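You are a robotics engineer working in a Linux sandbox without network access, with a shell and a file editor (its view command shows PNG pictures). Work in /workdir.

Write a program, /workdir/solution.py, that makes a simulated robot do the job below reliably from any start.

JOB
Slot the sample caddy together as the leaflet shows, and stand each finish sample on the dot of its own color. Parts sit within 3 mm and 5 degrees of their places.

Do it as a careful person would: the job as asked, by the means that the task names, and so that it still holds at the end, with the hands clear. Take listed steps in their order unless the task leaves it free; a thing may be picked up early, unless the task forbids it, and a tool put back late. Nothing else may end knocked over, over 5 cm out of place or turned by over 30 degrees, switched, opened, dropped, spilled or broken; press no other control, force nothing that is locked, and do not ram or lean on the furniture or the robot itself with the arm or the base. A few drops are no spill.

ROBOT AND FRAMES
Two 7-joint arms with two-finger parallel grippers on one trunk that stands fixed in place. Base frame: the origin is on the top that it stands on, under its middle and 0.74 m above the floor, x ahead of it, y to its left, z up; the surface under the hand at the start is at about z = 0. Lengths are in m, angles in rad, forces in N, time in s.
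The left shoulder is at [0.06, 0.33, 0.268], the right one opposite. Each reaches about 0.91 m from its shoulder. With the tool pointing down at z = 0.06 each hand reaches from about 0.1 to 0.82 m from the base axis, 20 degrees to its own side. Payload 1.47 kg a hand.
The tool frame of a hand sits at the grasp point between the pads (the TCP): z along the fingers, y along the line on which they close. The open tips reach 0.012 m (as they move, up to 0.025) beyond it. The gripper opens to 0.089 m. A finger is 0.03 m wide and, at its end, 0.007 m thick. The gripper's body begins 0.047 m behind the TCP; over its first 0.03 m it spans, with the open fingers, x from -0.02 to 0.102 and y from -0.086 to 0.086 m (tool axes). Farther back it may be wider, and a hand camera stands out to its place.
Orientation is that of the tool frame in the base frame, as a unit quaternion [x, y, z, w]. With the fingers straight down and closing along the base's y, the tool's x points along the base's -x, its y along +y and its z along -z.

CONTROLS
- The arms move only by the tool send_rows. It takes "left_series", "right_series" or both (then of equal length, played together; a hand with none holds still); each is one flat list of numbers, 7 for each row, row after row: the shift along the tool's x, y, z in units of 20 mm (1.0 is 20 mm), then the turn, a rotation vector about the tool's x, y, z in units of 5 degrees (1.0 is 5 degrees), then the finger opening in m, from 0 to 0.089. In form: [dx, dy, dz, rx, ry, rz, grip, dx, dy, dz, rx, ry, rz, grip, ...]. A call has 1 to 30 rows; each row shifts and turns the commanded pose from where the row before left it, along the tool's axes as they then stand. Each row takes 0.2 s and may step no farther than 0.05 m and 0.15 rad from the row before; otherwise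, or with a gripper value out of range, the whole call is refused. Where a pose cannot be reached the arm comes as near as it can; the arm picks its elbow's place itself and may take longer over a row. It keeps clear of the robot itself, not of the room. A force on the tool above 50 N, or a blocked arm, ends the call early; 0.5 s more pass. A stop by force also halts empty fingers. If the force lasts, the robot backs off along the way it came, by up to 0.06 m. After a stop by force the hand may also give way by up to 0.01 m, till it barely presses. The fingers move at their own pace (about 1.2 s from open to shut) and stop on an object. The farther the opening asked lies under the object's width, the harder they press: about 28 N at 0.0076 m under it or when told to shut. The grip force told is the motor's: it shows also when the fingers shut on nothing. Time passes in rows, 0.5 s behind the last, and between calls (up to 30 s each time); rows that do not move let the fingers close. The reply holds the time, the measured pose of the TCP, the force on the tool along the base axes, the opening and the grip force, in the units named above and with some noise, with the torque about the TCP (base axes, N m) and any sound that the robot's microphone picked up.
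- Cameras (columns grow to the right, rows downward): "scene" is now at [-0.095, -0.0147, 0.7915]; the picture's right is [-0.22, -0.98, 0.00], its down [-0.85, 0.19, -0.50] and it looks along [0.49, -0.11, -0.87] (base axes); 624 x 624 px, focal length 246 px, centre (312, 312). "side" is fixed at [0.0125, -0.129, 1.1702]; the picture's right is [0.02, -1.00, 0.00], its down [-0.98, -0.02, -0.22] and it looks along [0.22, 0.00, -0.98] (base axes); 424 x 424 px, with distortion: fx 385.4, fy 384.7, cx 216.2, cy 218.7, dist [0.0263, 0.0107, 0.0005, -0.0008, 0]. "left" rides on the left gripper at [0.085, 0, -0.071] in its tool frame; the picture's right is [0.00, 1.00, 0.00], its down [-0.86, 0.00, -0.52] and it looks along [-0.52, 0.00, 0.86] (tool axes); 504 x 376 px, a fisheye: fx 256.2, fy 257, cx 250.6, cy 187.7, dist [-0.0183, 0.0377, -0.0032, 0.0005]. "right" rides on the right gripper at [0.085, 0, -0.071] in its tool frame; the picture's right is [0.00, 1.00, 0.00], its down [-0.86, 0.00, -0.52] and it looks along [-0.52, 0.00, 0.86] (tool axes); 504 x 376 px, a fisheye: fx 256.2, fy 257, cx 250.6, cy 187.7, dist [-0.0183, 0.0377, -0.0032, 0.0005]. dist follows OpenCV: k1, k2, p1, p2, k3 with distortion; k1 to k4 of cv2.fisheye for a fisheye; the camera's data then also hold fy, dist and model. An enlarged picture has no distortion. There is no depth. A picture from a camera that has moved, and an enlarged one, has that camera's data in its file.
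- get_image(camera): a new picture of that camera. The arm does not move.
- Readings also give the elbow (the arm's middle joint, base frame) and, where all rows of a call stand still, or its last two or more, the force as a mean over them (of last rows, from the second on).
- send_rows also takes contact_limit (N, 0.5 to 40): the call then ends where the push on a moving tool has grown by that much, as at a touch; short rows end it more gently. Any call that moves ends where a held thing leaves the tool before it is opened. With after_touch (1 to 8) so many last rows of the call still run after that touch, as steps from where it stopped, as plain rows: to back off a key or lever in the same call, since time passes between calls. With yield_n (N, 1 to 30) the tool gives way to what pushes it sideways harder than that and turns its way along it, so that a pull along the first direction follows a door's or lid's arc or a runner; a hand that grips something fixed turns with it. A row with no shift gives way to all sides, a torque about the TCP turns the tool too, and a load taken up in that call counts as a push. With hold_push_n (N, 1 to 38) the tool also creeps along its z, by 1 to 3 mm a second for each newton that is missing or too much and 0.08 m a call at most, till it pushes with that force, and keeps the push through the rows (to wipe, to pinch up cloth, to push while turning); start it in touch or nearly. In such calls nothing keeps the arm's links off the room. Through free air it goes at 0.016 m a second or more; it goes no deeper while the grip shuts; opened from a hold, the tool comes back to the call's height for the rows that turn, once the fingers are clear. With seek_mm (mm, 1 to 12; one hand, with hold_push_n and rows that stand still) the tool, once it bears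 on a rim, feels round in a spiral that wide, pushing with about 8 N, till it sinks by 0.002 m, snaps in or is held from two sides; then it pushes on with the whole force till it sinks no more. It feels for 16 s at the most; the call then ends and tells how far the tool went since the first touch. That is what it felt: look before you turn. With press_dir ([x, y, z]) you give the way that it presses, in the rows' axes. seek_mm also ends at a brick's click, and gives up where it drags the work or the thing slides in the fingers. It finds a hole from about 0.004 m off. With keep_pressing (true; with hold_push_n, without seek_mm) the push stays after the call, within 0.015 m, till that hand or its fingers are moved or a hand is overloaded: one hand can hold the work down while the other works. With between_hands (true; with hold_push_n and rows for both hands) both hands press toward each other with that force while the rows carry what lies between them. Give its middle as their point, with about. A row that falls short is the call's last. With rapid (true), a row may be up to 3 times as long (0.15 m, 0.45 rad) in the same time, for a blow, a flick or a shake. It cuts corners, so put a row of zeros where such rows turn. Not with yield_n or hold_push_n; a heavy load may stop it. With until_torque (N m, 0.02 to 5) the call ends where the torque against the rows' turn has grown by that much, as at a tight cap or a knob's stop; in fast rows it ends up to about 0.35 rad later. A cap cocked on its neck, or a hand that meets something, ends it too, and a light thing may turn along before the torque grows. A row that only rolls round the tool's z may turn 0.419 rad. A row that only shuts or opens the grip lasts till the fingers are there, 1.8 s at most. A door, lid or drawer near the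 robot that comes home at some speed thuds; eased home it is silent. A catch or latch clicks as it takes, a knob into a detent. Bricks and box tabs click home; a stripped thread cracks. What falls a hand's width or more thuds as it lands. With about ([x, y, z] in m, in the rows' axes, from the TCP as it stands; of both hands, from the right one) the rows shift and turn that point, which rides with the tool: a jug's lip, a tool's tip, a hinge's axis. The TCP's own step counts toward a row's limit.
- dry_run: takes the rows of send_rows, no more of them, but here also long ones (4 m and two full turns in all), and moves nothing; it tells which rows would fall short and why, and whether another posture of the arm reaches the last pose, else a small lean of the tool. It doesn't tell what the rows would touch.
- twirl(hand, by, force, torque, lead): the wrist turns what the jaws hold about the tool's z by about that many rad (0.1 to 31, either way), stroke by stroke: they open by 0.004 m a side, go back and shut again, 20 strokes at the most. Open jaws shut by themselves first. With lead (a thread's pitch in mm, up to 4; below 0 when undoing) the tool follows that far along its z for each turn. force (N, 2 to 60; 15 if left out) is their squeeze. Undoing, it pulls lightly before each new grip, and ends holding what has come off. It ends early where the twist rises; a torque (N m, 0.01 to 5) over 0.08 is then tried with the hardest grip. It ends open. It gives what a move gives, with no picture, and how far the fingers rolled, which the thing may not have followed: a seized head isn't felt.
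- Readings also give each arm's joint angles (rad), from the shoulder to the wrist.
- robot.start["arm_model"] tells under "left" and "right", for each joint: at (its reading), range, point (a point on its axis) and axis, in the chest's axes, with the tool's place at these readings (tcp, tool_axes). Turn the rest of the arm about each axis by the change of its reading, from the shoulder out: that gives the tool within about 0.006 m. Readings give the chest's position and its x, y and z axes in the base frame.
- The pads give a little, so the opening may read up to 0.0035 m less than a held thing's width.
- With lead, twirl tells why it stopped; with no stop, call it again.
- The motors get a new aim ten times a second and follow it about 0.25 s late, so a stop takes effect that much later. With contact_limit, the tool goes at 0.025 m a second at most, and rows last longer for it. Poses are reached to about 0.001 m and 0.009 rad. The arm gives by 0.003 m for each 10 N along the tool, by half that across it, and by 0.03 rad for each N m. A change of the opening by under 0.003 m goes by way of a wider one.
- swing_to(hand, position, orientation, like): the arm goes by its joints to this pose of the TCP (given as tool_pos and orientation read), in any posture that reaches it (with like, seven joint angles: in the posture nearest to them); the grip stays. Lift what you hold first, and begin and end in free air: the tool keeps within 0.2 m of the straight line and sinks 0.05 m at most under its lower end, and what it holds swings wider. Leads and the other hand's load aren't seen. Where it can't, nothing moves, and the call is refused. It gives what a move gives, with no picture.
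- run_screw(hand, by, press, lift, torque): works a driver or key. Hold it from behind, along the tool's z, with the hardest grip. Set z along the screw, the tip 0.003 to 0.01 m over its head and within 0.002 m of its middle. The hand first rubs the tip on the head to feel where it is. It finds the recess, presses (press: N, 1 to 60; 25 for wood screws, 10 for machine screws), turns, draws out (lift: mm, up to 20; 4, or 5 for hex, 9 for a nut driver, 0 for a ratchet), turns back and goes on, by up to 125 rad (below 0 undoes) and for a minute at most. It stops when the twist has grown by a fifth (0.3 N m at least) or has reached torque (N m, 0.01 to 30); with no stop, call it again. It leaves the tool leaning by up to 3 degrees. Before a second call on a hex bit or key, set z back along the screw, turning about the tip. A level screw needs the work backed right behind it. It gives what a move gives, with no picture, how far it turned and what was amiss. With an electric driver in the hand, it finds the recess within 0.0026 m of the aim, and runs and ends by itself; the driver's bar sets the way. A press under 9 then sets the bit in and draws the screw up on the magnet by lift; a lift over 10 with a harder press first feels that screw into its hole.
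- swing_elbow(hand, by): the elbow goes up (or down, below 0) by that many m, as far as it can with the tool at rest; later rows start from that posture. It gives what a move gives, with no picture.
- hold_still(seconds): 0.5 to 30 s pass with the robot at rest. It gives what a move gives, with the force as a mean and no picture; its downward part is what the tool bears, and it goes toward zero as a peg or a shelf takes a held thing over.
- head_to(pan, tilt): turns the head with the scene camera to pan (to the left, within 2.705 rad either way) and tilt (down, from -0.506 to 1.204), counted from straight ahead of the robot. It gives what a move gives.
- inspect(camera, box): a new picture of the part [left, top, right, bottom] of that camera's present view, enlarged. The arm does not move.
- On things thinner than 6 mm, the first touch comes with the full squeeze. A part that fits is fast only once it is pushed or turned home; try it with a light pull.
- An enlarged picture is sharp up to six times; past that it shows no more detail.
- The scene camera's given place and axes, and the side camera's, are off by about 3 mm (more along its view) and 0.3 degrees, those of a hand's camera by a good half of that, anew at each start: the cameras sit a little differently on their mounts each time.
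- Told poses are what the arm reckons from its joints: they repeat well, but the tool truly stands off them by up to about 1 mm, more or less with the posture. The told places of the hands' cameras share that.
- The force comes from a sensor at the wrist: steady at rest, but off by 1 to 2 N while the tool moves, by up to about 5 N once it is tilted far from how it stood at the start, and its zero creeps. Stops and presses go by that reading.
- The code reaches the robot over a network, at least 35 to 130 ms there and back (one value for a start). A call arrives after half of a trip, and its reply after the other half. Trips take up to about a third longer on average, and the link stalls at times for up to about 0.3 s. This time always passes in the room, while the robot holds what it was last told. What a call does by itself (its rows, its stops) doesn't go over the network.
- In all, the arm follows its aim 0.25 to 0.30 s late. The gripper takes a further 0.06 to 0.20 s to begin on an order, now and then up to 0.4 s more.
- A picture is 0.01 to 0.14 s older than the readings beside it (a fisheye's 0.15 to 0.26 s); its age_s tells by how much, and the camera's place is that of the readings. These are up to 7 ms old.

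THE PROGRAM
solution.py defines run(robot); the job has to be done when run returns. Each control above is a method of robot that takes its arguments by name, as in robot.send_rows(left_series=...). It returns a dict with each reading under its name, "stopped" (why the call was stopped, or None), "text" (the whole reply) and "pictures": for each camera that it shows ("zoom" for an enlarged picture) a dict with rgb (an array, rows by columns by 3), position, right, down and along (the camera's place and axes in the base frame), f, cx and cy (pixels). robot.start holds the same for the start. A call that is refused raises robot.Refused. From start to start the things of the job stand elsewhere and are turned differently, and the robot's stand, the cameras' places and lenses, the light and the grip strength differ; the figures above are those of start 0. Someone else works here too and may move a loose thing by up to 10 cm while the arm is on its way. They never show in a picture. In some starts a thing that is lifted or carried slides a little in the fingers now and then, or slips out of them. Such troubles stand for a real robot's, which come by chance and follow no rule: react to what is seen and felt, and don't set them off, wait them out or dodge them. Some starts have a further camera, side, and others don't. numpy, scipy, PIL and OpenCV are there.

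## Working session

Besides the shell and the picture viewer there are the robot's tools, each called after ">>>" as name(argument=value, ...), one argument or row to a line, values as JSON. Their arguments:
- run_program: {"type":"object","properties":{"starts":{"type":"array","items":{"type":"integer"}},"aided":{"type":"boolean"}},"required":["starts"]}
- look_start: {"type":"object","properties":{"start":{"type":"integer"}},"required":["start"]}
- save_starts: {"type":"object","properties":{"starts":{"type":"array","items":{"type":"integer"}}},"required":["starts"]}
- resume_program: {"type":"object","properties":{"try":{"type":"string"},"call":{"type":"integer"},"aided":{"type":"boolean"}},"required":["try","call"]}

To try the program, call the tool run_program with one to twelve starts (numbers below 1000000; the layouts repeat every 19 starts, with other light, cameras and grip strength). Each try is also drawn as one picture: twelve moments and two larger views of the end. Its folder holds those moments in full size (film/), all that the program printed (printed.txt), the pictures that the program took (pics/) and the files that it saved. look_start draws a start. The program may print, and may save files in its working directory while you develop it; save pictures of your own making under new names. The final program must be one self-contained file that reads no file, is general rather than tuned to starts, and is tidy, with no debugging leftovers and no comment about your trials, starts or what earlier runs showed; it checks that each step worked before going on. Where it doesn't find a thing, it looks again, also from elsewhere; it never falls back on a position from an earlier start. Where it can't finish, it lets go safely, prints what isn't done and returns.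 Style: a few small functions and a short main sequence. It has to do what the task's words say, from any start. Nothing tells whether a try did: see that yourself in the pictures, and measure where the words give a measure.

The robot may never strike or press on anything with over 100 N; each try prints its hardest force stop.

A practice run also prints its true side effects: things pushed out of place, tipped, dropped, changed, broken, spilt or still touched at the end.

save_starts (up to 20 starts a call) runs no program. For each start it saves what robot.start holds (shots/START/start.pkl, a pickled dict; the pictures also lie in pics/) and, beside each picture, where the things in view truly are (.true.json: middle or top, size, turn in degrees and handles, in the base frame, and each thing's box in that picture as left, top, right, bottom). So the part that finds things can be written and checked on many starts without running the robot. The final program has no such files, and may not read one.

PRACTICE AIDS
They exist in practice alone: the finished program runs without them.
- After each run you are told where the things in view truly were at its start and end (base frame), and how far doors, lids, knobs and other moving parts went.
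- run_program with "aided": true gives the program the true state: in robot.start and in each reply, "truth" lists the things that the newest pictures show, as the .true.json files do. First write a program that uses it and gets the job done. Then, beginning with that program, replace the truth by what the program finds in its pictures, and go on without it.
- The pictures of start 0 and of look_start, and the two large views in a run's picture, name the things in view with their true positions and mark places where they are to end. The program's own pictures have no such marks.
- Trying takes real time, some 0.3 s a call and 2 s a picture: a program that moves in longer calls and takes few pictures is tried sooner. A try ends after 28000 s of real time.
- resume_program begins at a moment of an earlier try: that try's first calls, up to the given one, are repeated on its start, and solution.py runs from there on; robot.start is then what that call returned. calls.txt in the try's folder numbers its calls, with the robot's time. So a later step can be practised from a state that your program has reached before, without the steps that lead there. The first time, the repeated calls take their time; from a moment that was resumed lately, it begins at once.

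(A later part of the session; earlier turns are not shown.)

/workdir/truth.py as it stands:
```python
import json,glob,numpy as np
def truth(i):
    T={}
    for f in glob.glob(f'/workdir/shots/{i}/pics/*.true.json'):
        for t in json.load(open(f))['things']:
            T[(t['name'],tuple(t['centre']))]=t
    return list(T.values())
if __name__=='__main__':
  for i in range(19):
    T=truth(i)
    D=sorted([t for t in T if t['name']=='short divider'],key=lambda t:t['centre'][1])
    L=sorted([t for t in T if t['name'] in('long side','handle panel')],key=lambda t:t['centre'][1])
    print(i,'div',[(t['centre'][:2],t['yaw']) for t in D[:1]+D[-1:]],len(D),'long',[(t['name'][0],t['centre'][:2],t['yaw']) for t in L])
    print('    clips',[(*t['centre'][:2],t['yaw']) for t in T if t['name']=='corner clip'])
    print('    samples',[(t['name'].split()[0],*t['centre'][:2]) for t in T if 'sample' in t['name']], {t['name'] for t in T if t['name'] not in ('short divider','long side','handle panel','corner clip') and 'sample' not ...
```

```bash
cd /workdir && cat src/p4_bench.py src/p5_cell.py
```

```text
# ---------------------------------------------------------------- finding the bench, the base and the parts

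LEAFLET_LEAN = 30 * DEG


def lattice(x0, x1, y0, y1, step, z=0.0):
    return np.stack(np.broadcast_arrays(np.arange(x0, x1, step)[:, None], np.arange(y0, y1, step), z), -1)


def commonest_tone(picture, points, screens):
    """The color that most of the points in view have."""
    points = points.reshape(-1, 3)
    tones = picture.tones(picture.project(points[picture.sees(points, screens)]))
    tones = tones[::1 + len(tones) // 300]
    hues = tones - tones.mean(1, keepdims=True)
    alike = norm(hues[:, None] - hues, axis=-1) < 0.05
    return np.median(tones[alike[np.argmax(alike.sum(1))]], 0) if len(tones) else np.zeros(3)


def tint(picture, points):
    """The colors at the points, taken against the mat's: free of the camera's cast and exposure."""
    return picture.tones(picture.project(points)) - picture.mat


def off_mat(picture, points):
    change = tint(picture, points)
    light = change.mean(-1)
    return (norm(change - light[..., None], axis=-1) > 0.085) | (light < -0.7) | (light > 0.5)


def find_bench(picture, screens):
    """The mat's pose, points all over it, and boxes for the walls around it and for the leaflet on it."""
    cells = lattice(-0.4, 1.2, -1.2, 1.2, 0.004)
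    mat = picture.sees(cells.reshape(-1, 3), POST).reshape(cells.shape[:2]) & ~off_mat(picture, cells)
    pieces, _ = ndimage.label(ndimage.binary_opening(mat, np.ones((11, 11))))
    points = cells[(pieces > 0) & (np.bincount(pieces.ravel())[pieces] > 800)]
    if len(points) < 10000:
        raise Failed("the bench is not in view")
    middle, size, angle = cv2.minAreaRect(points[:, :2].astype(np.float32))
    T, (x, y) = pose(*middle, rz=((angle + 45) % 90 - 45) * DEG), np.sort(size) / 2
    cells = lattice(-x, x, -y, y, 0.004)
    points = apply(T, cells.reshape(-1, 3))
    covered = (off_mat(picture, points) & picture.sees(points, screens)).reshape(cells.shape[:2])
    pieces, _ = ndimage.label(ndimage.binary_opening(covered, np.ones((25, 25))))
    walls = boxes(*np.array([(x + 0.005, 2, -2, 2, 0, 2), (-2, 2, y + 0.005, 2, 0, 2), (-2, 2, -2, -y - 0.005, 0, 0.25)]) / MM)
    for piece in set(pieces[-5]) - {0}:
        foot = int(np.median(np.argmax(pieces == piece, 0)[pieces[-5] == piece]))
        edge = cells[foot + 5, pieces[foot + 5] == piece, 1] / MM
        walls += boxes((-8, 300, edge.min() - 5, edge.max() + 5, -50, 315)).at(pose(cells[foot, 0, 0], ry=LEAFLET_LEAN))
    return T, points.reshape(cells.shape), walls.at(T)


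def find_base(picture, screens, bench, ground):
    """The light, warm board of the base's size, fitted to its outline, slots and dots."""
    cells = ground + [0, 0, BASE_TOP]
    color = tint(picture, cells)
    wood = ((color[..., 0] - color[..., 2] > 0.55) & (color.mean(-1) > 0)).astype(np.float32)
    patch, turns, scores = lattice(-0.18, 0.181, -0.18, 0.181, 0.004), np.arange(-90, 90, 3) * DEG, []
    for turn in turns:
        beyond = (abs(apply(pose(rz=-turn), patch)[..., :2]) - BASE.boxes.size[0, :2]).max(-1)
        scores.append(cv2.filter2D(wood, -1, np.where(beyond < 0, 1.0, -1.0 * (beyond < 0.02))))
    turn, row, column = np.unravel_index(np.argmax(scores), np.shape(scores))
    poses = (pose(*cells[row, column], rz=heading(bench) + turns[turn])
             @ grid(x=(0.008, 0.002), y=(0.008, 0.002), rz=(3 * DEG, DEG)))
    return locate([(picture, screens)], BASE, poses, 3 * MM, doubt(5, 5, 0, 0, 0, 2))


def disc_color(picture, screens, T):
    """The color of a level disc at T, a dot or the top of a sample; NaN unless all of it is in view."""
    points = apply(T, lattice(-0.01, 0.011, -0.01, 0.011, 0.004).reshape(-1, 3))
    return np.median(tint(picture, points), 0) if picture.sees(points, screens).all() else np.full(3, np.nan)


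def is_gone(picture, screens, thing):
    """Whether the picture shows mat where the thing should be."""
    points = apply(thing.T, core(thing.shape, 0.5))
    return np.mean(picture.sees(points, screens) & ~off_mat(picture, points)) > 0.7


def stands_out(picture, screens, shape, T):
    """Whether there is mostly mat around a thing at T, as far as known things do not hide it."""
    edges = moved(shape.edges, T)
    middle = apply(T, core(shape, 0))[0]
    outline = edges[facing(picture, edges)[1], 0]
    ring = outline + unit(outline - middle) * 0.012
    ring = ring[picture.sees(on_bench(picture, ring), screens)]
    return np.sum(~off_mat(picture, ring)) >= 0.45 * len(ring)


def on_bench(picture, points):
    """Where the rays to the points meet the bench."""
    return picture.eye + (points - picture.eye) * picture.eye[2] / (picture.eye[2] - points[:, 2:])


def search(picture, screens, shape, rests, ground):
    """A few fits of the shape, in one of the attitudes `rests`, to what is neither mat nor known."""
    inner = core(shape, 0.6)
    middle = apply(rests[0], inner).mean(0)
    spots = ground.reshape(-1, 3) + middle
    spots = spots[picture.shows(picture.project(spots)) & off_mat(picture, spots)]
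    spots = spots[picture.sees(on_bench(picture, spots), screens) & picture.sees(spots, screens)]
    poses, fits = (pose(*(spots - middle).T)[:, None] @ rests).reshape(-1, 4, 4), []
    poses = poses[off_mat(picture, apply(poses, inner)).mean(1) > 0.85]
    if len(poses):
        scores = edge_scores(picture, shape.edges[::1 + len(shape.edges) // 400], poses, 2.5 * MM)
        while len(fits) < 4 and scores.max() > 0:
            T = poses[np.argmax(scores)]
            scores[apart(poses, T) < 0.012] = -1
            fits.append(refine([(picture, screens)], shape, T, doubt(4, 4, 0, 0, 0, 8 if shape is CLIP else 1), 4 * MM))
    return sorted(fits, key=lambda fit: -fit.score)


# ---------------------------------------------------------------- the work place and what is known of it

REST = np.array([1.45, 0.1, -1.2, 1.0, 0.0, 0.9])
HOVER, TRAVEL = 0.17, 0.145
DOWN = pose(ry=np.pi)
RESTS = {SAMPLE: pose()[None], CLIP: pose(rz=np.arange(0, 90, 15) * DEG)}


def floor(height):
    return boxes((-2000, 2000, -2000, 2000, -500, height / MM))


class Cell:
    """The two arms, the room around them, the caddy and the loose things on the bench."""

    def __init__(self, robot):
        self.robot = robot
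        self.arms = [Arm(robot, hand) for hand in ("left", "right")]
        self.out = list(self.arms)
        self.walls, self.ground = boxes(), lattice(0, 0.5, -0.35, 0.35, 0.004)
        self.caddy, self.racks, self.loose = [], {}, []
        self.scene_mount, self.setbacks = np.eye(4), 0

    @property
    def base(self):
        return self.caddy[0]

    def things(self, but=None):
        return joined([thing.boxes for thing in self.caddy + self.loose if thing is not but] + list(self.racks.values()))

    def count(self, shape):
        return sum(thing.shape is shape for thing in self.loose)

    def other(self, arm):
        return self.arms[arm is self.arms[0]]

    def room(self, arm, parked=True):
        """What the arm has to keep clear of, apart from the bench and the things on it."""
        other = self.other(arm)
        return self.walls + POST + other.boxes_at(np.r_[REST, other.q[6]] if parked else other.q)

    def obstacles(self, arm, but):
        return self.room(arm).grown(8 * MM) + floor(0) + self.things(but)

    def built(self):
        """The base and what is in it, as one shape."""
        solids = [solid.at(inv(self.base.T) @ thing.T) for thing in self.caddy for solid in thing.shape.solids]
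        return Shape("caddy", solids, BASE.boxes, 3 * MM, marks=BASE.marks)

    # moving about

    def go(self, arm, q, height=TRAVEL):
        for posture in arm.route(q, self.room(arm, parked=False) + floor(TRAVEL), height):
            arm.swing(posture)

    def park(self, arm, **height):
        if arm in self.out:
            self.go(arm, np.r_[REST, arm.q[6]], **height)
            self.out.remove(arm)

    def travel(self, arm, q):
        self.park(self.other(arm))
        self.out = [arm]
        self.go(arm, q)

    # looking

    def picture(self, data, mount=np.eye(4)):
        picture = Picture(data, mount)
        picture.screens = self.walls + POST + joined(arm.boxes_at(arm.q, loaded=False) for arm in self.arms)
        picture.mat = commonest_tone(picture, self.ground[::5, ::5], picture.screens + self.things())
        return picture

    def look(self, arm):
        arm.call("hold_still", seconds=0.5)
        return self.picture(self.robot.get_image(camera=arm.hand)["pictures"][arm.hand], arm.mount)

    def zoom(self, T):
        """An enlarged picture of the place T by the scene camera."""
        middle = np.clip(self.scene.project(T[:3, 3]), 60, self.scene.size - 60).astype(int)
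        reply = self.robot.inspect(camera="scene", box=np.r_[middle - 60, middle + 60].tolist())
        return self.picture(reply["pictures"]["zoom"], self.scene_mount)

    def view(self, picture, but=None):
        return picture, picture.screens + self.things(but)

    def find_room(self):
        """Find the bench and its walls, take the arms out of the way, and look again for all of it and the base."""
        picture = self.picture(self.robot.start["pictures"]["scene"])
        self.bench, self.ground, self.walls = find_bench(picture, picture.screens)
        for arm in self.arms:
            self.park(arm, height=min(0.24, arm.tool[2, 3] - 0.04))
        self.walls = boxes()
        self.scene = self.picture(self.robot.get_image(camera="scene")["pictures"]["scene"])
        self.bench, self.ground, self.walls = find_bench(self.scene, self.scene.screens)
        base = find_base(self.scene, self.scene.screens, self.bench, self.ground)
        if base.score < 0.4:
            raise Failed("the base is not in view")
        self.caddy = [Thing(BASE, base.T)]

    def calibrate(self, arm):
        """Look at the base from all sides: that tells its pose and how the hand camera sits on its mount."""
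        base, pictures = self.base, []
        above = base.T @ pose(z=0.24, rz=np.arange(8) * np.pi / 4) @ DOWN
        q, cost = arm.postures_for(above[:, None], arm.hand_boxes(arm.gap), self.room(arm))
        if np.isinf(cost.min()):
            raise Failed(f"the {arm.hand} hand cannot get over the base")
        for roll in np.linspace(-2.4, 2.4, 4) * np.sign(-arm.q[6] or 1):
            self.travel(arm, np.r_[q[cost.argmin(), :6], roll])
            pictures.append(self.look(arm))
        views = [self.view(picture, but=base) for picture in pictures]
        base.T = locate(views[:1], BASE, base.T @ grid(x=(0.012, 0.003), y=(0.012, 0.003)), 2 * MM, doubt(5, 5, 0, 0, 0, 1)).T
        fit = refine(views, BASE, base.T, doubt(5, 5, 0, 0, 0, 1), 4 * MM, doubt(2, 2, 2, 0.2, 0.2, 0.2))
        if fit.score < 0.7:
            raise Failed(f"the {arm.hand} hand camera does not see the base")
        base.T, arm.mount = fit.T, fit.mount
        for picture in pictures:
            picture.T = picture.T @ arm.mount
        return pictures

    def calibrate_scene(self, picture):
        """From its picture of the base, whose pose is known, tell how the scene camera sits on its mount."""
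        fit = refine([self.view(picture, but=self.base)], BASE, self.base.T, doubt(), 12 * MM, doubt(3, 3, 4, 0.3, 0.3, 0.3))
        if fit.score < 0.5:
            raise Failed("the scene camera does not see the base")
        self.scene_mount = fit.mount

    def follow_caddy(self, picture, screens):
        """Fit the caddy in a picture and note where it has been pushed to. Returns the pose as that picture has it."""
        T, shape = self.base.T, self.built()
        view = picture, picture.screens + screens + joined(thing.boxes for thing in self.loose)
        near = T @ grid(x=(0.008, 0.002), y=(0.008, 0.002), rz=(3 * DEG, DEG))
        fit = track([view], shape, T, near, doubt(2, 2, 0.5, 0.2, 0.2, 1))
        if fit.share < 0.65:
            rests = pose(z=BASE_TOP, rz=heading(T) + np.arange(-30, 31, 3) * DEG)
            fits = search(*view, shape, rests, self.ground[norm(self.ground - T[:3, 3], axis=-1) < 0.12])
            fit = max([fit] + fits, key=lambda fit: fit.score)
        if fit.score < 0.55:
            raise Failed("the caddy is not seen well")
        for thing in self.caddy:
            thing.T = pose(*fit.T[:2, 3], BASE_TOP, rz=heading(fit.T)) @ inv(T) @ thing.T
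        return fit.T

    def find_racks(self, pictures):
        """Look for the racks that are not known yet; the boards in them become loose things."""
        for shape, boards in RACKS:
            if shape not in self.racks:
                rests = pose(rz=heading(self.bench) + np.arange(4) * np.pi / 2)
                fits = (fit for picture in pictures for fit in search(*self.view(picture), shape, rests, self.ground))
                if fit := next((fit for fit in fits if fit.share > 0.68 and fit.shown > 0.7), None):
                    T = refine([self.view(picture) for picture in pictures], shape, fit.T, doubt(2, 2, 0, 0, 0, 1), 2 * MM).T
                    self.racks[shape] = shape.boxes[:1].at(T)
                    self.loose += [Thing(board.shape, T @ board.T) for board in boards]

    def scan(self, picture):
        """Bring the list of samples and clips up to date with a picture."""
        self.loose = [thing for thing in self.loose if not is_gone(*self.view(picture, but=thing), thing)]
        near = self.ground[norm(self.ground - picture.eye, axis=-1) < 0.6]
        for shape, rests in RESTS.items():
            while self.count(shape) < 12:
                view = picture, picture.screens + self.things().grown(3 * MM)
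                found = [Thing(shape, fit.T, disc_color(*view, fit.T @ pose(z=shape.top)))
                         for fit in search(*view, shape, rests, near)
                         if fit.share > 0.7 and fit.shown > 0.7 and stands_out(*view, shape, fit.T)]
                found = [thing for thing in found if np.isfinite(thing.color).all()]
                if not found:
                    break
                self.loose.append(found[0])

    def in_sight(self, picture, screens, spots):
        """Which spots of the bench are near enough and wholly in view, with room for a thing on them."""
        seen = norm(spots - picture.eye, axis=1) < 0.55
        for offset in ((0, 0, 0.02), (0, 0, 0.08), (0.02, 0, 0), (-0.02, 0, 0), (0, 0.02, 0), (0, -0.02, 0)):
            seen[seen] = picture.sees(spots[seen] + offset, screens)
        return seen

    def lookouts(self, spots):
        """Arms and postures to look from, first those whose camera sees the most of the spots."""
        options = []
        for arm in self.arms:
            q, screens = RANDOM.permutation(arm.pool[arm.pool_tools[:, 2, 3] < 0.42])[:250], self.room(arm) + self.things()
            for posture in q[arm.room_left(q, self.room(arm) + floor(TRAVEL), TRAVEL) > 0.04]:
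                count = self.in_sight(arm.sight(posture), screens + arm.boxes_at(posture), spots).sum()
                options.append((count / (6 + norm(posture - arm.q) + 3 * (arm not in self.out)), arm, posture))
        return [option[1:] for option in sorted(options, key=lambda option: -option[0])]

    def look_at(self, spots):
        for arm, posture in self.lookouts(spots)[:6]:
            with suppress(Failed):
                self.travel(arm, posture)
                return self.look(arm)
        raise Failed("no arm gets to where it could look")

    def survey(self, done, pictures=()):
        """Look over the bench from one place after another until `done` is true."""
        spots = self.ground[7:-7:5, 7:-7:5].reshape(-1, 3)
        pictures, unseen = list(pictures), spots
        for _ in range(30):
            if done():
                return
            picture = pictures.pop() if pictures else self.look_at(unseen)
            self.find_racks([picture])
            self.scan(picture)
            seen = self.in_sight(*self.view(picture), unseen)
            unseen = unseen[~seen] if pictures or 0 < seen.mean() < 1 else spots
        raise Failed("not all parts are found")
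```

```bash
cd /workdir && cat src/p6_work.py
```

```text
# ---------------------------------------------------------------- planning a grip

class Handling:
    """How a kind of part is handled: its width, the opening to take it with, the height above its seat at which
    it can first touch (all mm), and its grips, best first, as the finger tips' x and z (mm) and the lean (degrees)."""

    def __init__(self, width, opening, entry, grips):
        self.width, self.opening, self.entry = width * MM, opening * MM, entry * MM
        x, z, lean = np.transpose(grips)
        self.grips = pose(x * MM, 0, z * MM, ry=lean * DEG) @ DOWN @ pose(z=-tip_reach(self.width))
        self.release = self.width + 7 * MM


LEANS = (0, 15, -15, 30, -30, 45, -45)
HANDLING = {
    DIVIDER: Handling(6, 24, 10, [(0, 20, 0), (0, 22, -15), (0, 22, 15)]),
    LONG_SIDE: Handling(6, 24, 50, [(-64, 22, 0), (-64, 33, -25), (-67, 32, -20), (-64, 33, -35)]),
    HANDLE: Handling(6, 24, 50, [(-25, 95, 0), (-10, 97, -15)]),
    CLIP: Handling(23, 45, 12, [(x, 14, lean) for x in (0, 7, -7) for lean in LEANS]),
    SAMPLE: Handling(45, 65, 60, [(0, 63, lean) for lean in LEANS])}


@dataclass
class Way:
    """How an arm gets to a grip of a thing at T: from a posture at hovering height down a straight line."""
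    cost: float
    arm: Arm = None
    grip: np.ndarray = None
    T: np.ndarray = None
    posture: np.ndarray = None


def upward(shape, poses, grip):
    """The way back from a grip, for each m of height: along the tool for a thing on the mat, else straight up."""
    along = (poses @ grip)[..., :3, 2]
    return np.where(shape.boxes.at(poses).lowest()[..., None] < 3 * MM, along / along[..., 2:], [0, 0, 1])


def shifted(T, shift):
    return pose(*np.moveaxis(shift, -1, 0)) @ T


def ways_in(cell, arm, thing, poses, grip, opening):
    """For a thing at each of the poses, the tool's way from hovering height to the grip, and the room left on it."""
    hand, tools = arm.hand_boxes(opening), poses @ grip
    rise = HOVER - np.minimum(thing.shape.boxes.at(poses).lowest(), hand.at(tools).lowest())
    paths = shifted(tools[:, None], (upward(thing.shape, poses, grip) * rise[:, None])[:, None] * np.linspace([1], [0], 9))
    gaps = hand.at(paths.reshape(-1, 4, 4)).gap(cell.obstacles(arm, but=thing))
    return paths, gaps.reshape(len(paths), -1).min(1)


def best_way(cell, arm, thing, poses, grip, opening):
    """The best of those ways, chosen more freely after setbacks; its cost is infinite where there is none."""
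    poses = poses[((poses @ grip)[:, 2, 2] < -0.6) & (abs((poses @ grip)[:, 2, 1]) < 0.3)]
    if not len(poses):
        return Way(np.inf)
    paths, gaps = ways_in(cell, arm, thing, poses, grip, opening)
    free = np.flatnonzero(gaps > 0.5 * MM)
    if not len(free):
        return Way(np.inf)
    q, cost = arm.postures_for(paths[free], arm.hand_boxes(opening), cell.obstacles(arm, but=thing))
    aloof = arm.hand_boxes(opening).at(paths[free, -1]).gap(cell.room(arm))
    cost += 0.01 / gaps[free] + np.interp(aloof, [0.008, 0.024], [32, 0]) + RANDOM.uniform(0, 4 * cell.setbacks, len(free))
    return Way(cost.min(), arm, grip, poses[free[cost.argmin()]], q[cost.argmin()])


def plan(cell, thing, seats):
    """The best way to take a thing so that it can be put at one of the seats (in the base's frame), or None."""
    how, best = HANDLING[thing.shape], Way(np.inf)
    for rank, grip in enumerate(how.grips):
        for arm in cell.arms:
            way = best_way(cell, arm, thing, thing.T @ thing.shape.turns, grip, how.opening)
            if way.cost < best.cost:
                way.cost += best_way(cell, arm, thing, cell.base.T @ seats, grip, how.release).cost
                way.cost += 2 * rank + (arm not in cell.out)
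                best = min(best, way, key=lambda way: way.cost)
        if best.cost < 2 * rank + 14:
            break
    return best if best.arm else None


# ---------------------------------------------------------------- taking and placing

def measure(cell, pictures, thing, span):
    """Fit a thing that should stand within `span` of where it was last seen; else it is no longer known."""
    turn = 12 * DEG * (thing.shape is CLIP)
    poses = thing.T @ grid(x=(span, 2 * MM), y=(span, 2 * MM), rz=(turn, 6 * DEG))
    views = [cell.view(picture, but=thing) for picture in pictures]
    fit = track(views, thing.shape, thing.T, poses, doubt(3, 3, 0.3, 0.2, 0.2, 5))
    if fit.score < 0.6:
        cell.loose.remove(thing)
        cell.scan(pictures[-1])
        raise Failed(f"the {thing.shape.name} is not where it was")
    thing.T = fit.T


def feel(arm, *targets):
    """Go gently through free air."""
    if arm.move(*targets, contact_limit=6) or apart(arm.tool, targets[-1]) > 3 * MM:
        raise Failed(f"the {arm.hand} hand is held up on its way")


def rise(arm, back):
    """Draw the hand back to hovering height, along `back`."""
    height = HOVER - arm.hand_boxes(arm.gap, arm.load).at(arm.aim).lowest()
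    if height > 5 * MM:
        arm.move(shifted(arm.aim, back * height))


def holds(arm, shape):
    return abs(arm.gap - HANDLING[shape].width) < 3 * MM


def take(cell, thing, way):
    """Measure a thing from above, a board also from one side, then take it and lift it."""
    arm, how, thing.T = way.arm, HANDLING[thing.shape], way.T
    cell.travel(arm, way.posture)
    hover, back = arm.aim, upward(thing.shape, way.T, way.grip)
    aside = 0.1 * np.sign((inv(hover) @ cell.base.T)[1, 3]) * (thing.shape in BOARDS)
    arm.move(hover @ pose(y=aside), opening=how.opening)
    pictures = [cell.look(arm)]
    measure(cell, pictures, thing, 0.01)
    cell.scan(pictures[0])
    if ways_in(cell, arm, thing, thing.T[None], way.grip, how.opening)[1] < 0:
        raise Failed(f"something is in the way of the {thing.shape.name}")
    if aside:
        arm.move(hover)
    try:
        feel(arm, shifted(thing.T @ way.grip, 0.045 * back))
        measure(cell, pictures + [cell.look(arm)], thing, 0.004)
        feel(arm, shifted(thing.T @ way.grip, 0.04 * back), thing.T @ way.grip)
        arm.move(opening=0)
        if not holds(arm, thing.shape):
            arm.move(opening=how.opening)
            raise Failed(f"the fingers did not close on the {thing.shape.name}")
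        arm.load, way.T = Thing(thing.shape, between_pads(inv(arm.tool) @ thing.T)), thing.T
        cell.loose.remove(thing)
    finally:
        rise(arm, back)


def between_pads(T):
    """A held thing's pose in the tool's frame, squared up as flat pads hold it."""
    T = DOWN @ T
    return DOWN @ pose(T[0, 3], 0, T[2, 3], ry=np.arctan2(T[0, 2], T[2, 2]))


def corners_apart(shape, A, B):
    return norm(apply(A, core(shape, 1)) - apply(B, core(shape, 1)), axis=1).max()


def measure_held(cell, arm, picture):
    """The held thing's pose in the tool's frame. Two cameras tell whether it has slid in the fingers."""
    shape, held = arm.load.shape, arm.load.T
    if not holds(arm, shape):
        raise Failed(f"the {shape.name} has left the fingers")
    tool = picture.T @ inv(arm.camera @ arm.mount)
    views = [(picture, picture.screens) for picture in (picture, cell.zoom(tool))]
    if shape in BOARDS:
        slides = pose(z=0.02) @ grid(x=(0.01, 0.002), z=(0.022, 0.002), ry=(18 * DEG, 1.5 * DEG)) @ pose(z=-0.02)
        fit = track(views, shape, tool @ held, tool @ slides @ held, doubt(1.5, 0.5, 1.5, 0.4, 1.5, 0.4))
    else:
        fit = track(views, shape, tool @ held, tool @ held @ grid(z=(0.02, 0.001)), doubt(0, 0.5, 1.5, 0.4, 0, 0.4))
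    if fit.share < 0.5:
        raise Failed(f"the {shape.name} is not seen well in the fingers")
    if corners_apart(shape, inv(tool) @ fit.T, held) > 3 * MM:
        arm.load.T = between_pads(inv(tool) @ fit.T)
    return inv(tool) @ refine(views[:1], shape, tool @ arm.load.T, doubt(0.1, 0.5, 0.05, 0.4, 0.05, 0.4), 1.5 * MM).T


def line_up(cell, arm, seat):
    """The tool pose that puts the held thing at the seat; the caddy is measured in the same picture as the thing."""
    picture, before = cell.look(arm), cell.base.T
    held = measure_held(cell, arm, picture)
    goal = (cell.follow_caddy(picture, arm.load.boxes.at(arm.tool)) if norm(seat[:2, 3]) < 0.13 else before) @ seat
    if apart(goal, before @ seat) > 0.015:
        raise Failed("the caddy has been moved")
    if ways_in(cell, arm, arm.load, goal[None], inv(held), HANDLING[arm.load.shape].release)[1] < -2 * MM:
        raise Failed(f"the {arm.load.shape.name} is held too badly to be put in")
    return goal @ inv(held)


def lower(arm, home, entry):
    """Lower the held thing to its seat; where it stays on a rim, feel round for the way in. Tells if it got there."""
    def push_on():
        arm.move(pose(z=home[2, 3] - arm.aim[2, 3] - 0.006) @ arm.aim, contact_limit=12)

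    def is_high():
        return arm.tool[2, 3] - home[2, 3] > 3 * MM and holds(arm, arm.load.shape)

    arm.move(pose(z=entry + 0.002) @ home, pose(z=-0.006) @ home, contact_limit=8)
    if is_high():
        push_on()
    if is_high():
        arm.move(hold_push_n=10, seek_mm=3, press_dir=(-arm.aim[2, :3]).tolist())
        push_on()
    return not is_high() and holds(arm, arm.load.shape)


def let_go(cell, arm, thing, T):
    arm.move(opening=HANDLING[thing.shape].release)
    arm.load, thing.T = None, T
    cell.loose.append(thing)


def put(cell, arm, thing, seats):
    """Carry the held thing over one of the seats, line it up, push it home and let go."""
    how = HANDLING[thing.shape]
    way = best_way(cell, arm, thing, cell.base.T @ seats, inv(arm.load.T), how.release)
    if np.isinf(way.cost):
        raise Failed(f"the {thing.shape.name} cannot be brought to its place")
    cell.travel(arm, way.posture)
    seat, back = inv(cell.base.T) @ way.T, upward(thing.shape, way.T, way.grip)
    try:
        feel(arm, shifted(line_up(cell, arm, seat), (how.entry + 0.006) * back))
        for _ in range(3):
            home = line_up(cell, arm, seat)
            if lower(arm, home, how.entry):
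                return let_go(cell, arm, thing, cell.base.T @ seat)
            arm.move(pose(z=home[2, 3] + how.entry + 0.006 - arm.aim[2, 3]) @ arm.aim)
        raise Failed(f"the {thing.shape.name} does not go in")
    finally:
        rise(arm, back)


def put_back(cell, thing, way):
    """Set the held thing down where it was taken from."""
    arm, back = way.arm, upward(thing.shape, way.T, way.grip)
    cell.travel(arm, way.posture)
    arm.move(shifted(way.T @ way.grip, 0.08 * back), way.T @ way.grip, pose(z=-0.004) @ way.T @ way.grip, contact_limit=6)
    let_go(cell, arm, thing, way.T)
    rise(arm, back)


def carry(cell, thing, way, seats):
    """Take a thing and put it at one of the seats. If that fails it is put back, unless it is lost."""
    arm = way.arm
    take(cell, thing, way)
    for _ in range(3):
        try:
            if holds(arm, thing.shape):
                return put(cell, arm, thing, seats)
        except Failed as failure:
            trouble = failure
    if not holds(arm, thing.shape):
        arm.load = None
        raise Failed(f"the {thing.shape.name} has left the fingers")
    put_back(cell, thing, way)
    raise trouble
```

```bash
cd /workdir && cat src/p7_job.py; cat log.py; cat dev.py; cat ed.py; cat build.py; cat t_plan.py
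```

```text
# ---------------------------------------------------------------- the job

@dataclass
class Place:
    """Where a part belongs, in the base's frame; a sample's place has the color of its dot."""
    shape: Shape
    T: np.ndarray
    color: np.ndarray = None


def leaflet_places():
    """The places in the order of the leaflet's steps."""
    return ([Place(DIVIDER, pose(0, y * MM)) for y in SLOTS_Y]
            + [Place(LONG_SIDE, pose(x * MM, rz=np.pi / 2)) for x in SIDES_X] + [Place(HANDLE, pose(rz=np.pi / 2))]
            + [Place(CLIP, pose(x * MM, y * MM, 38 * MM)) for x in SIDES_X for y in (96, -96)]
            + [Place(SAMPLE, pose(x * MM, y * MM)) for x, y in DOTS])


def all_found(cell, places):
    return all(cell.count(place.shape) >= sum(other.shape is place.shape for other in places) for place in places)


def prepare(cell, places):
    """Find the room and the base, calibrate the cameras, read the dots' colors and find the parts."""
    cell.find_room()
    base = cell.base
    close_up = cell.zoom(base.T)
    pictures = [picture for arm in cell.arms for picture in cell.calibrate(arm)]
    cell.find_racks(pictures)
    cell.survey(lambda: all_found(cell, places), pictures)
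    cell.calibrate_scene(close_up)
    for place in places:
        if place.shape is SAMPLE:
            place.color = np.nanmedian([disc_color(*cell.view(picture, but=base), base.T @ place.T) for picture in pictures], 0)


def parts_for(cell, places):
    """The loose things that could fill the first place; samples are paired with the dots by their colors."""
    things = [thing for thing in cell.loose if thing.shape is places[0].shape]
    if places[0].shape is not SAMPLE:
        return things
    change = np.array([[thing.color - place.color for thing in things] for place in places])
    change -= 0.7 * change.mean(-1, keepdims=True)
    return [things[linear_sum_assignment((change ** 2).sum(-1))[1][0]]]


def free_spots(cell):
    """Seats on the mat near the caddy, with room all round."""
    spots = cell.ground[10:-10:8, 10:-10:8].reshape(-1, 3)
    room = Boxes(pose(*spots.T)[:, None] @ pose(z=0.05), np.zeros((1, 4))).gap(
        cell.things() + cell.room(cell.arms[0]) + cell.room(cell.arms[1]), far=0.11)
    best = spots[np.argsort(norm(spots - cell.base.T[:3, 3], axis=1) - 10 * room)[:4]]
    return inv(cell.base.T) @ (pose(*best.T)[:, None] @ pose(rz=np.arange(8) * np.pi / 4)).reshape(-1, 4, 4)


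def make_way(cell, things, seats):
    """Move a loose clip or sample that is in the way to a free spot, or else the thing itself."""
    thing = things[0]
    small = sorted((other for other in cell.loose if other.shape not in BOARDS), key=lambda other: apart(other.T, thing.T))
    for other in small[:4]:
        cell.loose.remove(other)
        helps = other is thing or plan(cell, thing, seats)
        cell.loose.append(other)
        if helps and (way := plan(cell, other, spots := free_spots(cell))):
            return carry(cell, other, way, spots)
    raise Failed(f"no grip serves for the {thing.shape.name}")


def is_seated(cell, arm, thing):
    """Whether two cameras see a thing at the seat where it was just put; if not, where they see it is noted."""
    pictures, seat = [cell.look(arm), cell.zoom(thing.T)], inv(cell.base.T) @ thing.T
    T = cell.follow_caddy(pictures[0], boxes()) @ seat
    poses = T @ pose(z=0.006) @ grid(x=(0.006, 0.002), y=(0.006, 0.002), z=(0.006, 0.002))
    spread = doubt(1.5, 1.5, 1.5, 1, 1, 1) if thing.shape in BOARDS else doubt(1.5, 1.5, 0, 0, 0, 1)
    fit = track([cell.view(picture, but=thing) for picture in pictures], thing.shape, T, poses, spread)
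    seated = apart(fit.T, T) < 2.8 * MM
    thing.T = cell.base.T @ seat if seated else fit.T
    if fit.share < 0.5:
        cell.loose.remove(thing)
    return seated and fit.share >= 0.5


def fill(cell, places):
    """Put the right part into the first of the places, trying again where something goes wrong."""
    place = places[0]
    seats, trouble = place.T @ place.shape.turns, f"the {place.shape.name} does not stay in its place"
    for cell.setbacks in range(10):
        cell.survey(lambda: all_found(cell, places))
        try:
            things = parts_for(cell, places)
            thing, way = next(((thing, way) for thing in things if (way := plan(cell, thing, seats))), (None, None))
            if not way:
                make_way(cell, things, seats)
                continue
            carry(cell, thing, way, seats)
            if is_seated(cell, way.arm, thing):
                cell.loose.remove(thing)
                return cell.caddy.append(thing)
        except Failed as failure:
            trouble = str(failure)
    raise Failed(trouble)


def run(robot):
    cell, places = Cell(robot), leaflet_places()
    try:
        prepare(cell, places)
        while places:
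            fill(cell, places)
            places.pop(0)
    except Failed as failure:
        print(f"Stopped: {failure}. Not placed: {', '.join(place.shape.name for place in places)}.")
    for arm in cell.arms:
        with suppress(Failed):
            cell.park(arm)


# ---- development logging
import time, pickle
np.set_printoptions(suppress=True, precision=2, linewidth=220)
K6 = np.array([1e3] * 3 + [180 / np.pi] * 3)
NCALL = [0]
LOG = []
TRUTH = {}
def say(*a):
    LOG.append(f"{time.process_time():.0f} #{NCALL[0]} " + " ".join(str(x) for x in a))
    open("log.txt", "a").write(LOG[-1] + "\n")
class Spy:
    def __init__(s, robot): s.robot, s.start, s.Refused = robot, robot.start, robot.Refused
    def __getattr__(s, name):
        def f(**k):
            r = getattr(s.robot, name)(**k); NCALL[0] += 1
            for t in r.get("truth") or []: TRUTH[t["name"], tuple(t["centre"])] = t
            if name in ("send_rows", "swing_to"):
                h = k.get("hand") or ("left" if "left_series" in k else "right")
                extra = [l for l in r["text"].split("\n") if not l.startswith(("left_", "right_", "left joints", "right joints", "clock", "chest", "head", "truth", "stopped"))]
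                say("   ", name, h, r["clock"], np.array(r[h + "_tool_pos"]) * 1e3, "F", r[h + "_ft_force"], "gap", r[h + "_finger_gap"], r[h + "_finger_force"],
                    {a: b for a, b in k.items() if not a.endswith("series") and a not in ("hand", "position", "orientation", "like")} or "", (r["stopped"] or "").replace("the force on the tool changed by as much as was asked; the commanded pose now lies on the row's line, as far along as the tool got", "touch"), " | ".join(extra)[:300])
            elif name in ("get_image", "inspect"): say("    picture", k["camera"])
            return r
        return f
def wrap(owner, name, show):
    old = owner[name] if isinstance(owner, dict) else getattr(owner, name)
    def new(*a, **k):
        try: out = old(*a, **k)
        except Failed as e:
            say(name, "FAILED", e); raise
        m = show(out, *a, **k)
        if m is not None: say(name, m)
        return out
    if isinstance(owner, dict): owner[name] = new
    else: setattr(owner, name, new)
def fitstr(f): return f"{vector(f.T) * K6} share {f.share:.2f} shown {f.shown:.2f}"
wrap(globals(), "search", lambda f, p, s, shape, *a: f"{shape.name} {fitstr(f[0])}" if f and f[0].share > 0.4 else None)
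def dump(p, cell, *a):
    pickle.dump(dict(data=p.data, T=p.T, mat=p.mat, screens=(p.screens.T, p.screens.size), caddy=[(t.shape.name, t.T) for t in cell.caddy],
                     loose=[(t.shape.name, t.T, t.color) for t in cell.loose], racks={s.name: (b.T, b.size) for s, b in cell.racks.items()},
                     bench=getattr(cell, "bench", None), ground=cell.ground[[0, -1]][:, [0, -1]], walls=(cell.walls.T, cell.walls.size),
                     load={a.hand: a.load and (a.load.shape.name, a.load.T) for a in cell.arms}, tools={a.hand: a.tool for a in cell.arms}, q={a.hand: a.q for a in cell.arms}), open(f"look_{NCALL[0]:04d}.pkl", "wb"))
wrap(Cell, "picture", dump)
wrap(globals(), "is_gone", lambda g, p, s, t: f"{t.shape.name} {t.T[:3, 3] * 1e3}" if g else None)
wrap(Cell, "calibrate", lambda o, c, a: f"{a.hand} base {vector(c.caddy[0].T) * K6} mount {vector(a.mount) * K6}")
wrap(globals(), "take", lambda o, c, t, w: None)
_take = take
def take(c, t, w):
    say(f"plan {t.shape.name} at {(vector(t.T) * K6)[[0, 1, 2, 5]]} arm {w.arm.hand} grip {vector(w.grip @ inv(DOWN)) * K6} q {w.posture} cost {w.cost:.0f}", t.color)
    return _take(c, t, w)
_refine = refine
def refine(views, shape, T, *a):
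    f = _refine(views, shape, T, *a)
    import sys
    who = sys._getframe(1).f_code.co_name
    if who not in ("search", "locate"): say("  refine", who, shape.name, fitstr(f), f"close {f.closeness:.2f} moved", vector(inv(T) @ f.T) * K6)
    return f
wrap(globals(), "locate", lambda f, v, shape, poses, *a: f"{shape.name} {fitstr(f)} close {f.closeness:.2f} moved {vector(inv(poses[len(poses) // 2]) @ f.T) * K6}")
wrap(globals(), "line_up", lambda T, c, arm, goal: f"tool off home {vector(inv(T) @ arm.tool) * K6} lag {vector(inv(arm.aim) @ arm.tool) * K6}")
wrap(globals(), "lower", lambda ok, arm, home, e: f"{ok} off {(arm.tool - home)[:3, 3] * 1e3}")
wrap(globals(), "is_seated", lambda ok, *a: f"{ok}")
for _n in ("put", "put_back", "make_way"): wrap(globals(), _n, lambda *a: "done")
wrap(Cell, "survey", lambda *a: None)
wrap(Cell, "calibrate_scene", lambda o, c, p: f"{vector(c.scene_mount) * K6}")
wrap(globals(), "prepare", lambda o, c, places: "\n" + "\n".join([f"{t.shape.name} {(vector(t.T) * K6)[[0, 1, 5]]} {t.color}" for t in c.loose] + [f"dot {p.color}" for p in places[11:]]))
NAMED = {k: v for k, v in list(globals().items()) if isinstance(v, Shape) or isinstance(v, type) and v.__module__ == Shape.__module__}
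NAMED.update({f"rack{i}": r[0] for i, r in enumerate(RACKS)})
class Packer(pickle.Pickler):
    def persistent_id(s, o):
        if isinstance(o, Spy): return "robot"
        if isinstance(o, (Shape, type)): return next((k for k, v in NAMED.items() if v is o), None)
class Unpacker(pickle.Unpickler):
    def persistent_load(s, k): return NAMED[k]
_fill = fill
def fill(c, places):
    say("=====", 17 - len(places), places[0].shape.name)
    Packer(open(f"state_{17 - len(places):02d}_{NCALL[0]}.pkl", "wb")).dump((c, places))
    return _fill(c, places)
RESUME = None
_run = run
def run(robot):
    if RESUME:
        global Cell, leaflet_places, prepare
        NAMED["robot"] = Spy(robot)
        cell, places = Unpacker(open(RESUME, "rb")).load()
        NCALL[0] = int(RESUME[:-4].split("_")[-1])
        Cell, leaflet_places, prepare = (lambda r: cell), (lambda: places), (lambda *a: None)
    _run(Spy(robot))
    print("calls", NCALL, "cpu", round(time.process_time()), *sorted({l for l in LOG if "FAILED" in l}, key=lambda l: int(l.split()[1][1:]))[:12], sep="\n")
import json,pickle,glob,numpy as np,cv2
from PIL import Image
np.set_printoptions(suppress=True,precision=2,linewidth=200)
K6=np.array([1e3]*3+[180/np.pi]*3)
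def load(path):
    if path.endswith('.pkl'):
        d=pickle.load(open(path,'rb'))
        return list(d['pictures'].values())[0] if 'pictures' in d else d
    d=json.load(open(path[:-4]+'.json'));d={k:(np.array(v) if isinstance(v,list) else v) for k,v in d.items()}
    d['rgb']=np.array(Image.open(path))[...,:3];return d
def shapes(S): return {s.name:s for s in (S.DIVIDER,S.LONG_SIDE,S.HANDLE,S.CLIP,S.SAMPLE,S.BASE,S.RACKS[0][0],S.RACKS[1][0])}
def look(S,path):
    """(picture, cell) as they were when that picture was taken"""
    d=pickle.load(open(path,'rb'));p=S.Picture(d['data']);p.T=d['T'];p.mat=d['mat'];p.screens=S.Boxes(*d['screens'])
    c=S.Cell.__new__(S.Cell);N=shapes(S)
    c.caddy=[S.Thing(N[n],T) for n,T in d['caddy']];c.loose=[S.Thing(N[n],T,col) for n,T,col in d['loose']]
    c.racks={N[n]:S.Boxes(*b) for n,b in d['racks'].items()};c.bench=d['bench'];c.walls=S.Boxes(*d['walls'])
    g=d['ground'];n=int(round(np.linalg.norm(g[1,0]-g[0,0])/0.004))+1;m=int(round(np.linalg.norm(g[0,1]-g[0,0])/0.004))+1
    c.ground=g[0,0]+np.linspace(0,1,n)[:,None,None]*(g[1,0]-g[0,0])+np.linspace(0,1,m)[None,:,None]*(g[0,1]-g[0,0])
    c.d=d
    return p,c
def overlay(S,pic,items,sc=2):
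    im=cv2.resize(np.asarray(pic.data['rgb'],np.uint8),None,fx=sc,fy=sc,interpolation=cv2.INTER_CUBIC)
    im=((im/255.)**0.75*255).astype(np.uint8)
    for shape,T,screens in items:
        e=S.in_view(pic,screens,S.front_edges(pic,shape,T),T)
        if not len(e): continue
        uv,n,s=S.edge_pixels(pic,e,T);px=np.maximum(0.0003*s,2.0);m,st=S.nearest_edges(pic,uv,n,px)
        ok=np.clip(st/0.03-0.7,0,1)/(1+(m/(0.4*px))**2)>0.35
        for (u,v),o in zip(uv*sc-0.5,ok): cv2.circle(im,(int(u*16),int(v*16)),12,(0,255,0) if o else (255,0,0),-1,cv2.LINE_AA,4)
    return im
def sheet(ims,name,cols=2):
    h=max(i.shape[0] for i in ims);w=max(i.shape[1] for i in ims)
    ims=[np.pad(i,((0,h-i.shape[0]),(0,w-i.shape[1]),(0,0))) for i in ims]
    while len(ims)%cols: ims.append(ims[0]*0)
    Image.fromarray(np.vstack([np.hstack(ims[k:k+cols]) for k in range(0,len(ims),cols)])).save(name)
def state(S,path):
    N={k:v for k,v in vars(S).items() if isinstance(v,(S.Shape,type))};N.update({f"rack{i}":r[0] for i,r in enumerate(S.RACKS)});N['robot']=None
    class U(pickle.Unpickler):
        def persistent_load(s,k): return N[k]
    return U(open(path,'rb')).load()
def sub(path, old, new, count=1):
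    s=open(path).read()
    assert s.count(old)>=1,(path,old)
    open(path,'w').write(s.replace(old,new,count))
def between(path, a, b, new):
    s=open(path).read()
    i=s.index(a); j=s.index(b,i) if b else len(s)
    open(path,'w').write(s[:i]+new+s[j:])
import glob
P1,P2,P3,P4,P5,P6,P7=(sorted(glob.glob('/workdir/src/p%d_*.py'%k))[0] for k in range(1,8))
import glob,sys
def text(extra=None,upto=9):
    s=''.join(open(f).read() for f in sorted(glob.glob('/workdir/src/p[0-9]*.py')) if int(f.split('/p')[-1][0])<=upto)
    return s+(open(extra).read() if extra else '')
def module(upto=9,extra=None):
    import types
    open('/workdir/view/_S.py','w').write(text(extra,upto))
    m=types.ModuleType('S');sys.modules['S']=m
    exec(compile(text(extra,upto),'/workdir/view/_S.py','exec'),m.__dict__);return m
if __name__=='__main__':
    open('/workdir/solution.py','w').write(text(sys.argv[1] if len(sys.argv)>1 else None).rstrip('\n')+'\n')
import build,time,fake,sys
from dev import *
S=build.module();MM=S.MM
for i in map(int,sys.argv[1:]):
    c=fake.cell_for(S,i);t0=time.time();line=f'{i}: '
    w=c.walls;c.walls=c.start_walls
    try:
        for a in c.arms: c.park(a,height=min(0.24,a.tool[2,3]-0.04))
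    except S.Failed as e: line+=f'PARK {e} '
    c.walls=w
    order=['grey','brown','black','white','yellow','red']
    def carry(c,t,way,goals):
        global line
        how=S.HANDLING[t.shape];arm=way.arm;g=[n for n,x in enumerate(how.grips) if np.allclose(x,way.grip)][0]
        c.travel(arm,way.posture);arm.load=S.Thing(t.shape,S.inv(way.grip))
        w2=S.best_way(c,arm,t,c.base.T@goals,way.grip,how.release);c.travel(arm,w2.posture);arm.load=None;t.T=w2.T
        line+=f' {t.shape.name.split()[-1][0]}{arm.hand[0].upper()}{g}({way.cost:.0f})'
    S.carry=carry
    for k,p in enumerate(S.leaflet_places()):
        shape=p.shape;goals=p.T@shape.turns
        ts=[t for t in c.loose if t.shape is shape and (shape is not S.SAMPLE or t.color==order[k-11])]
        if ts:
            try:
                for _ in range(3):
                    t,way=next(((t,w) for t in ts if (w:=S.plan(c,t,goals))),(ts[0],None))
                    if way: carry(c,t,way,goals);break
                    line+=' RELAY';S.make_way(c,ts,goals)
            except S.Failed as e: line+=f' [{shape.name} {t.T[:2,3]} {e}]';c.arms[0].load=c.arms[1].load=None
            c.loose.remove(t)
        c.caddy.append(S.Thing(shape,c.base.T@goals[S.RANDOM.integers(len(goals))]))
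    print(line,f'{time.time()-t0:.0f}s swings',sum(getattr(a,'swings',0) for a in c.arms),flush=True)
```

```bash
cd /workdir && ls runs | tail -8 && grep -n "left the" runs/018_start57/log.txt | head -3 && n=$(grep -n "left the" runs/018_start57/log.txt | head -1 | cut -d: -f1) && sed -n "$((n-14)),$((n+4))p" runs/018_start57/log.txt | cut -c1-330; cat fake.py; cat lg.sh
```

```text
016_start41
017_start43
018_start45
018_start51
018_start52
018_start56
018_start57
018_start58
264:55 #156     send_rows right 273.0 [ 396.  -333.   204.6] F [-0.1, 0.4, 0.8] gap 0.0 22.5  stopped in row 6 (right hand): the held thing left the tool; the commanded pose is now the measured one 
54 #145 is_seated True
54 #145 ===== 4 long side
54 #145 plan long side at [ 333.37 -324.73    6.     -5.95] arm right grip [-64.   0.  47.   0.   0.   0.] q [-0.05 -0.44  0.04  2.5   0.02  1.09  0.08] cost 8 None
55 #146     swing_to right 256.4 [ 396.9 -331.2  217.3] F [0.1, 0.0, 0.0] gap 0.0127 0.0   
55 #147     send_rows right 257.7 [ 407.3 -231.7  217. ] F [0.2, -0.4, 0.1] gap 0.0239 0.1   
55 #149     picture right
55 #149   refine track long side [ 332.52 -326.18    6.02   -0.13    0.03  174.09] share 0.94 shown 0.70 close 0.87 moved [0.7  1.54 0.02 0.01 0.09 0.05]
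55 #150     send_rows right 260.6 [ 396.4 -331.4  216.5] F [-0.1, -0.1, 0.2] gap 0.0239 0.1   
55 #151     send_rows right 265.9 [ 395.9 -332.8   98.4] F [0.3, 0.1, 0.6] gap 0.0239 0.0 {'contact_limit': 6}  
55 #153     picture right
55 #153   refine track long side [ 332.51 -326.23    6.1    -0.11    0.19  174.06] share 0.85 shown 0.84 close 0.78 moved [ 0.    0.05  0.08  0.11 -0.01 -0.03]
55 #153 locate long side [ 332.51 -326.23    6.1    -0.11    0.19  174.06] share 0.85 shown 0.84 close 0.78 moved [ 0.    0.05  0.08  0.11 -0.01 -0.03]
55 #154     send_rows right 269.7 [ 396.1 -332.8   53.7] F [0.3, -0.1, 0.2] gap 0.0239 0.1 {'contact_limit': 6}  
55 #155     send_rows right 271.1 [ 395.9 -332.7   53.3] F [0.0, -0.1, -0.1] gap 0.0059 27.6   
55 #156     send_rows right 273.0 [ 396.  -333.   204.6] F [-0.1, 0.4, 0.8] gap 0.0 22.5  stopped in row 6 (right hand): the held thing left the tool; the commanded pose is now the measured one 
56 #157     swing_to right 276.6 [407.9 180.  258.6] F [0.4, -0.3, 0.0] gap 0.0 22.9   
56 #159     picture right
57 #160     swing_to right 281.4 [ 563.1 -544.3  282.3] F [-0.1, 0.1, 0.2] gap 0.0 22.0   
57 #161     swing_to right 283.1 [ 561.5 -546.1  282.3] F [0.2, -0.5, 0.2] gap 0.0 23.0   
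"""A cell built from a saved start and its true places, with a robot that only keeps its joint angles."""
import pickle,numpy as np
from truth import truth
def cell_for(S,i):
    class R:
        Refused=ValueError
    r=R();r.start=pickle.load(open(f'/workdir/shots/{i}/start.pkl','rb'))
    c=S.Cell(r);p=c.picture(r.start['pictures']['scene'])
    c.bench,c.ground,c.walls=S.find_bench(p,p.screens)
    T=truth(i);yaw=-0.1047
    TR=[S.pose(*np.mean([t['centre'][:2] for t in T if t['name'] in n],0),rz=yaw) for n in (['short divider'],['long side','handle panel'])]
    base=TR[0]@S.pose(0,-0.2455,0.02)
    c.caddy=[S.Thing(S.BASE,base)]
    c.start_walls=c.walls
    c.walls=c.walls[:3]+S.boxes((-8,300,-217,217,-50,315)).at(base@S.pose(0.219,0,-0.02,ry=S.LEAFLET_LEAN))
    for (shape,boards),t in zip(S.RACKS,TR):
        c.racks[shape]=shape.boxes[:1].at(t);c.loose+=[S.Thing(b.shape,t@b.T) for b in boards]
    for t in T:
        sh=S.CLIP if 'clip' in t['name'] else S.SAMPLE if 'sample' in t['name'] else None
        if sh: c.loose.append(S.Thing(sh,S.pose(*t['centre'][:2],rz=np.radians(t['yaw'])),t['name'].split()[0]))
    for a in c.arms:
        a.reading=dict(a.reading)
        def swing(q,a=a): a.reading[f'{a.hand}_joint angles']=list(q);a.aim=a.tool_at(np.array(q));a.swings=getattr(a,'swings',0)+1
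        a.swing=swing
    return c
def places(S):
    MM=S.MM
    return ([(S.DIVIDER,S.pose(0,y*MM)) for y in S.SLOTS_Y]+[(S.LONG_SIDE,S.pose(x*MM,rz=np.pi/2)) for x in S.SIDES_X]+[(S.HANDLE,S.pose(rz=np.pi/2))]
      +[(S.CLIP,S.pose(x*MM,y*MM,38*MM)) for x in S.SIDES_X for y in (96,-96)]+[(S.SAMPLE,S.pose(x*MM,y*MM)) for x,y in S.DOTS])
#!/bin/bash
# lg.sh RUN FROM TO [WIDTH]
L=$(ls -d /workdir/runs/$1*/ | head -1)log.txt
awk -v a=$2 -v b=$3 '{n=substr($2,2)+0; if($2 ~ /^#/ && n>=a && n<=b) print}' $L | grep -v "picture " | sed -e "s/'press_dir': \[[^]]*\]//" -e 's/  */ /g' | cut -d' ' -f2- | cut -c1-${4:-190}
```

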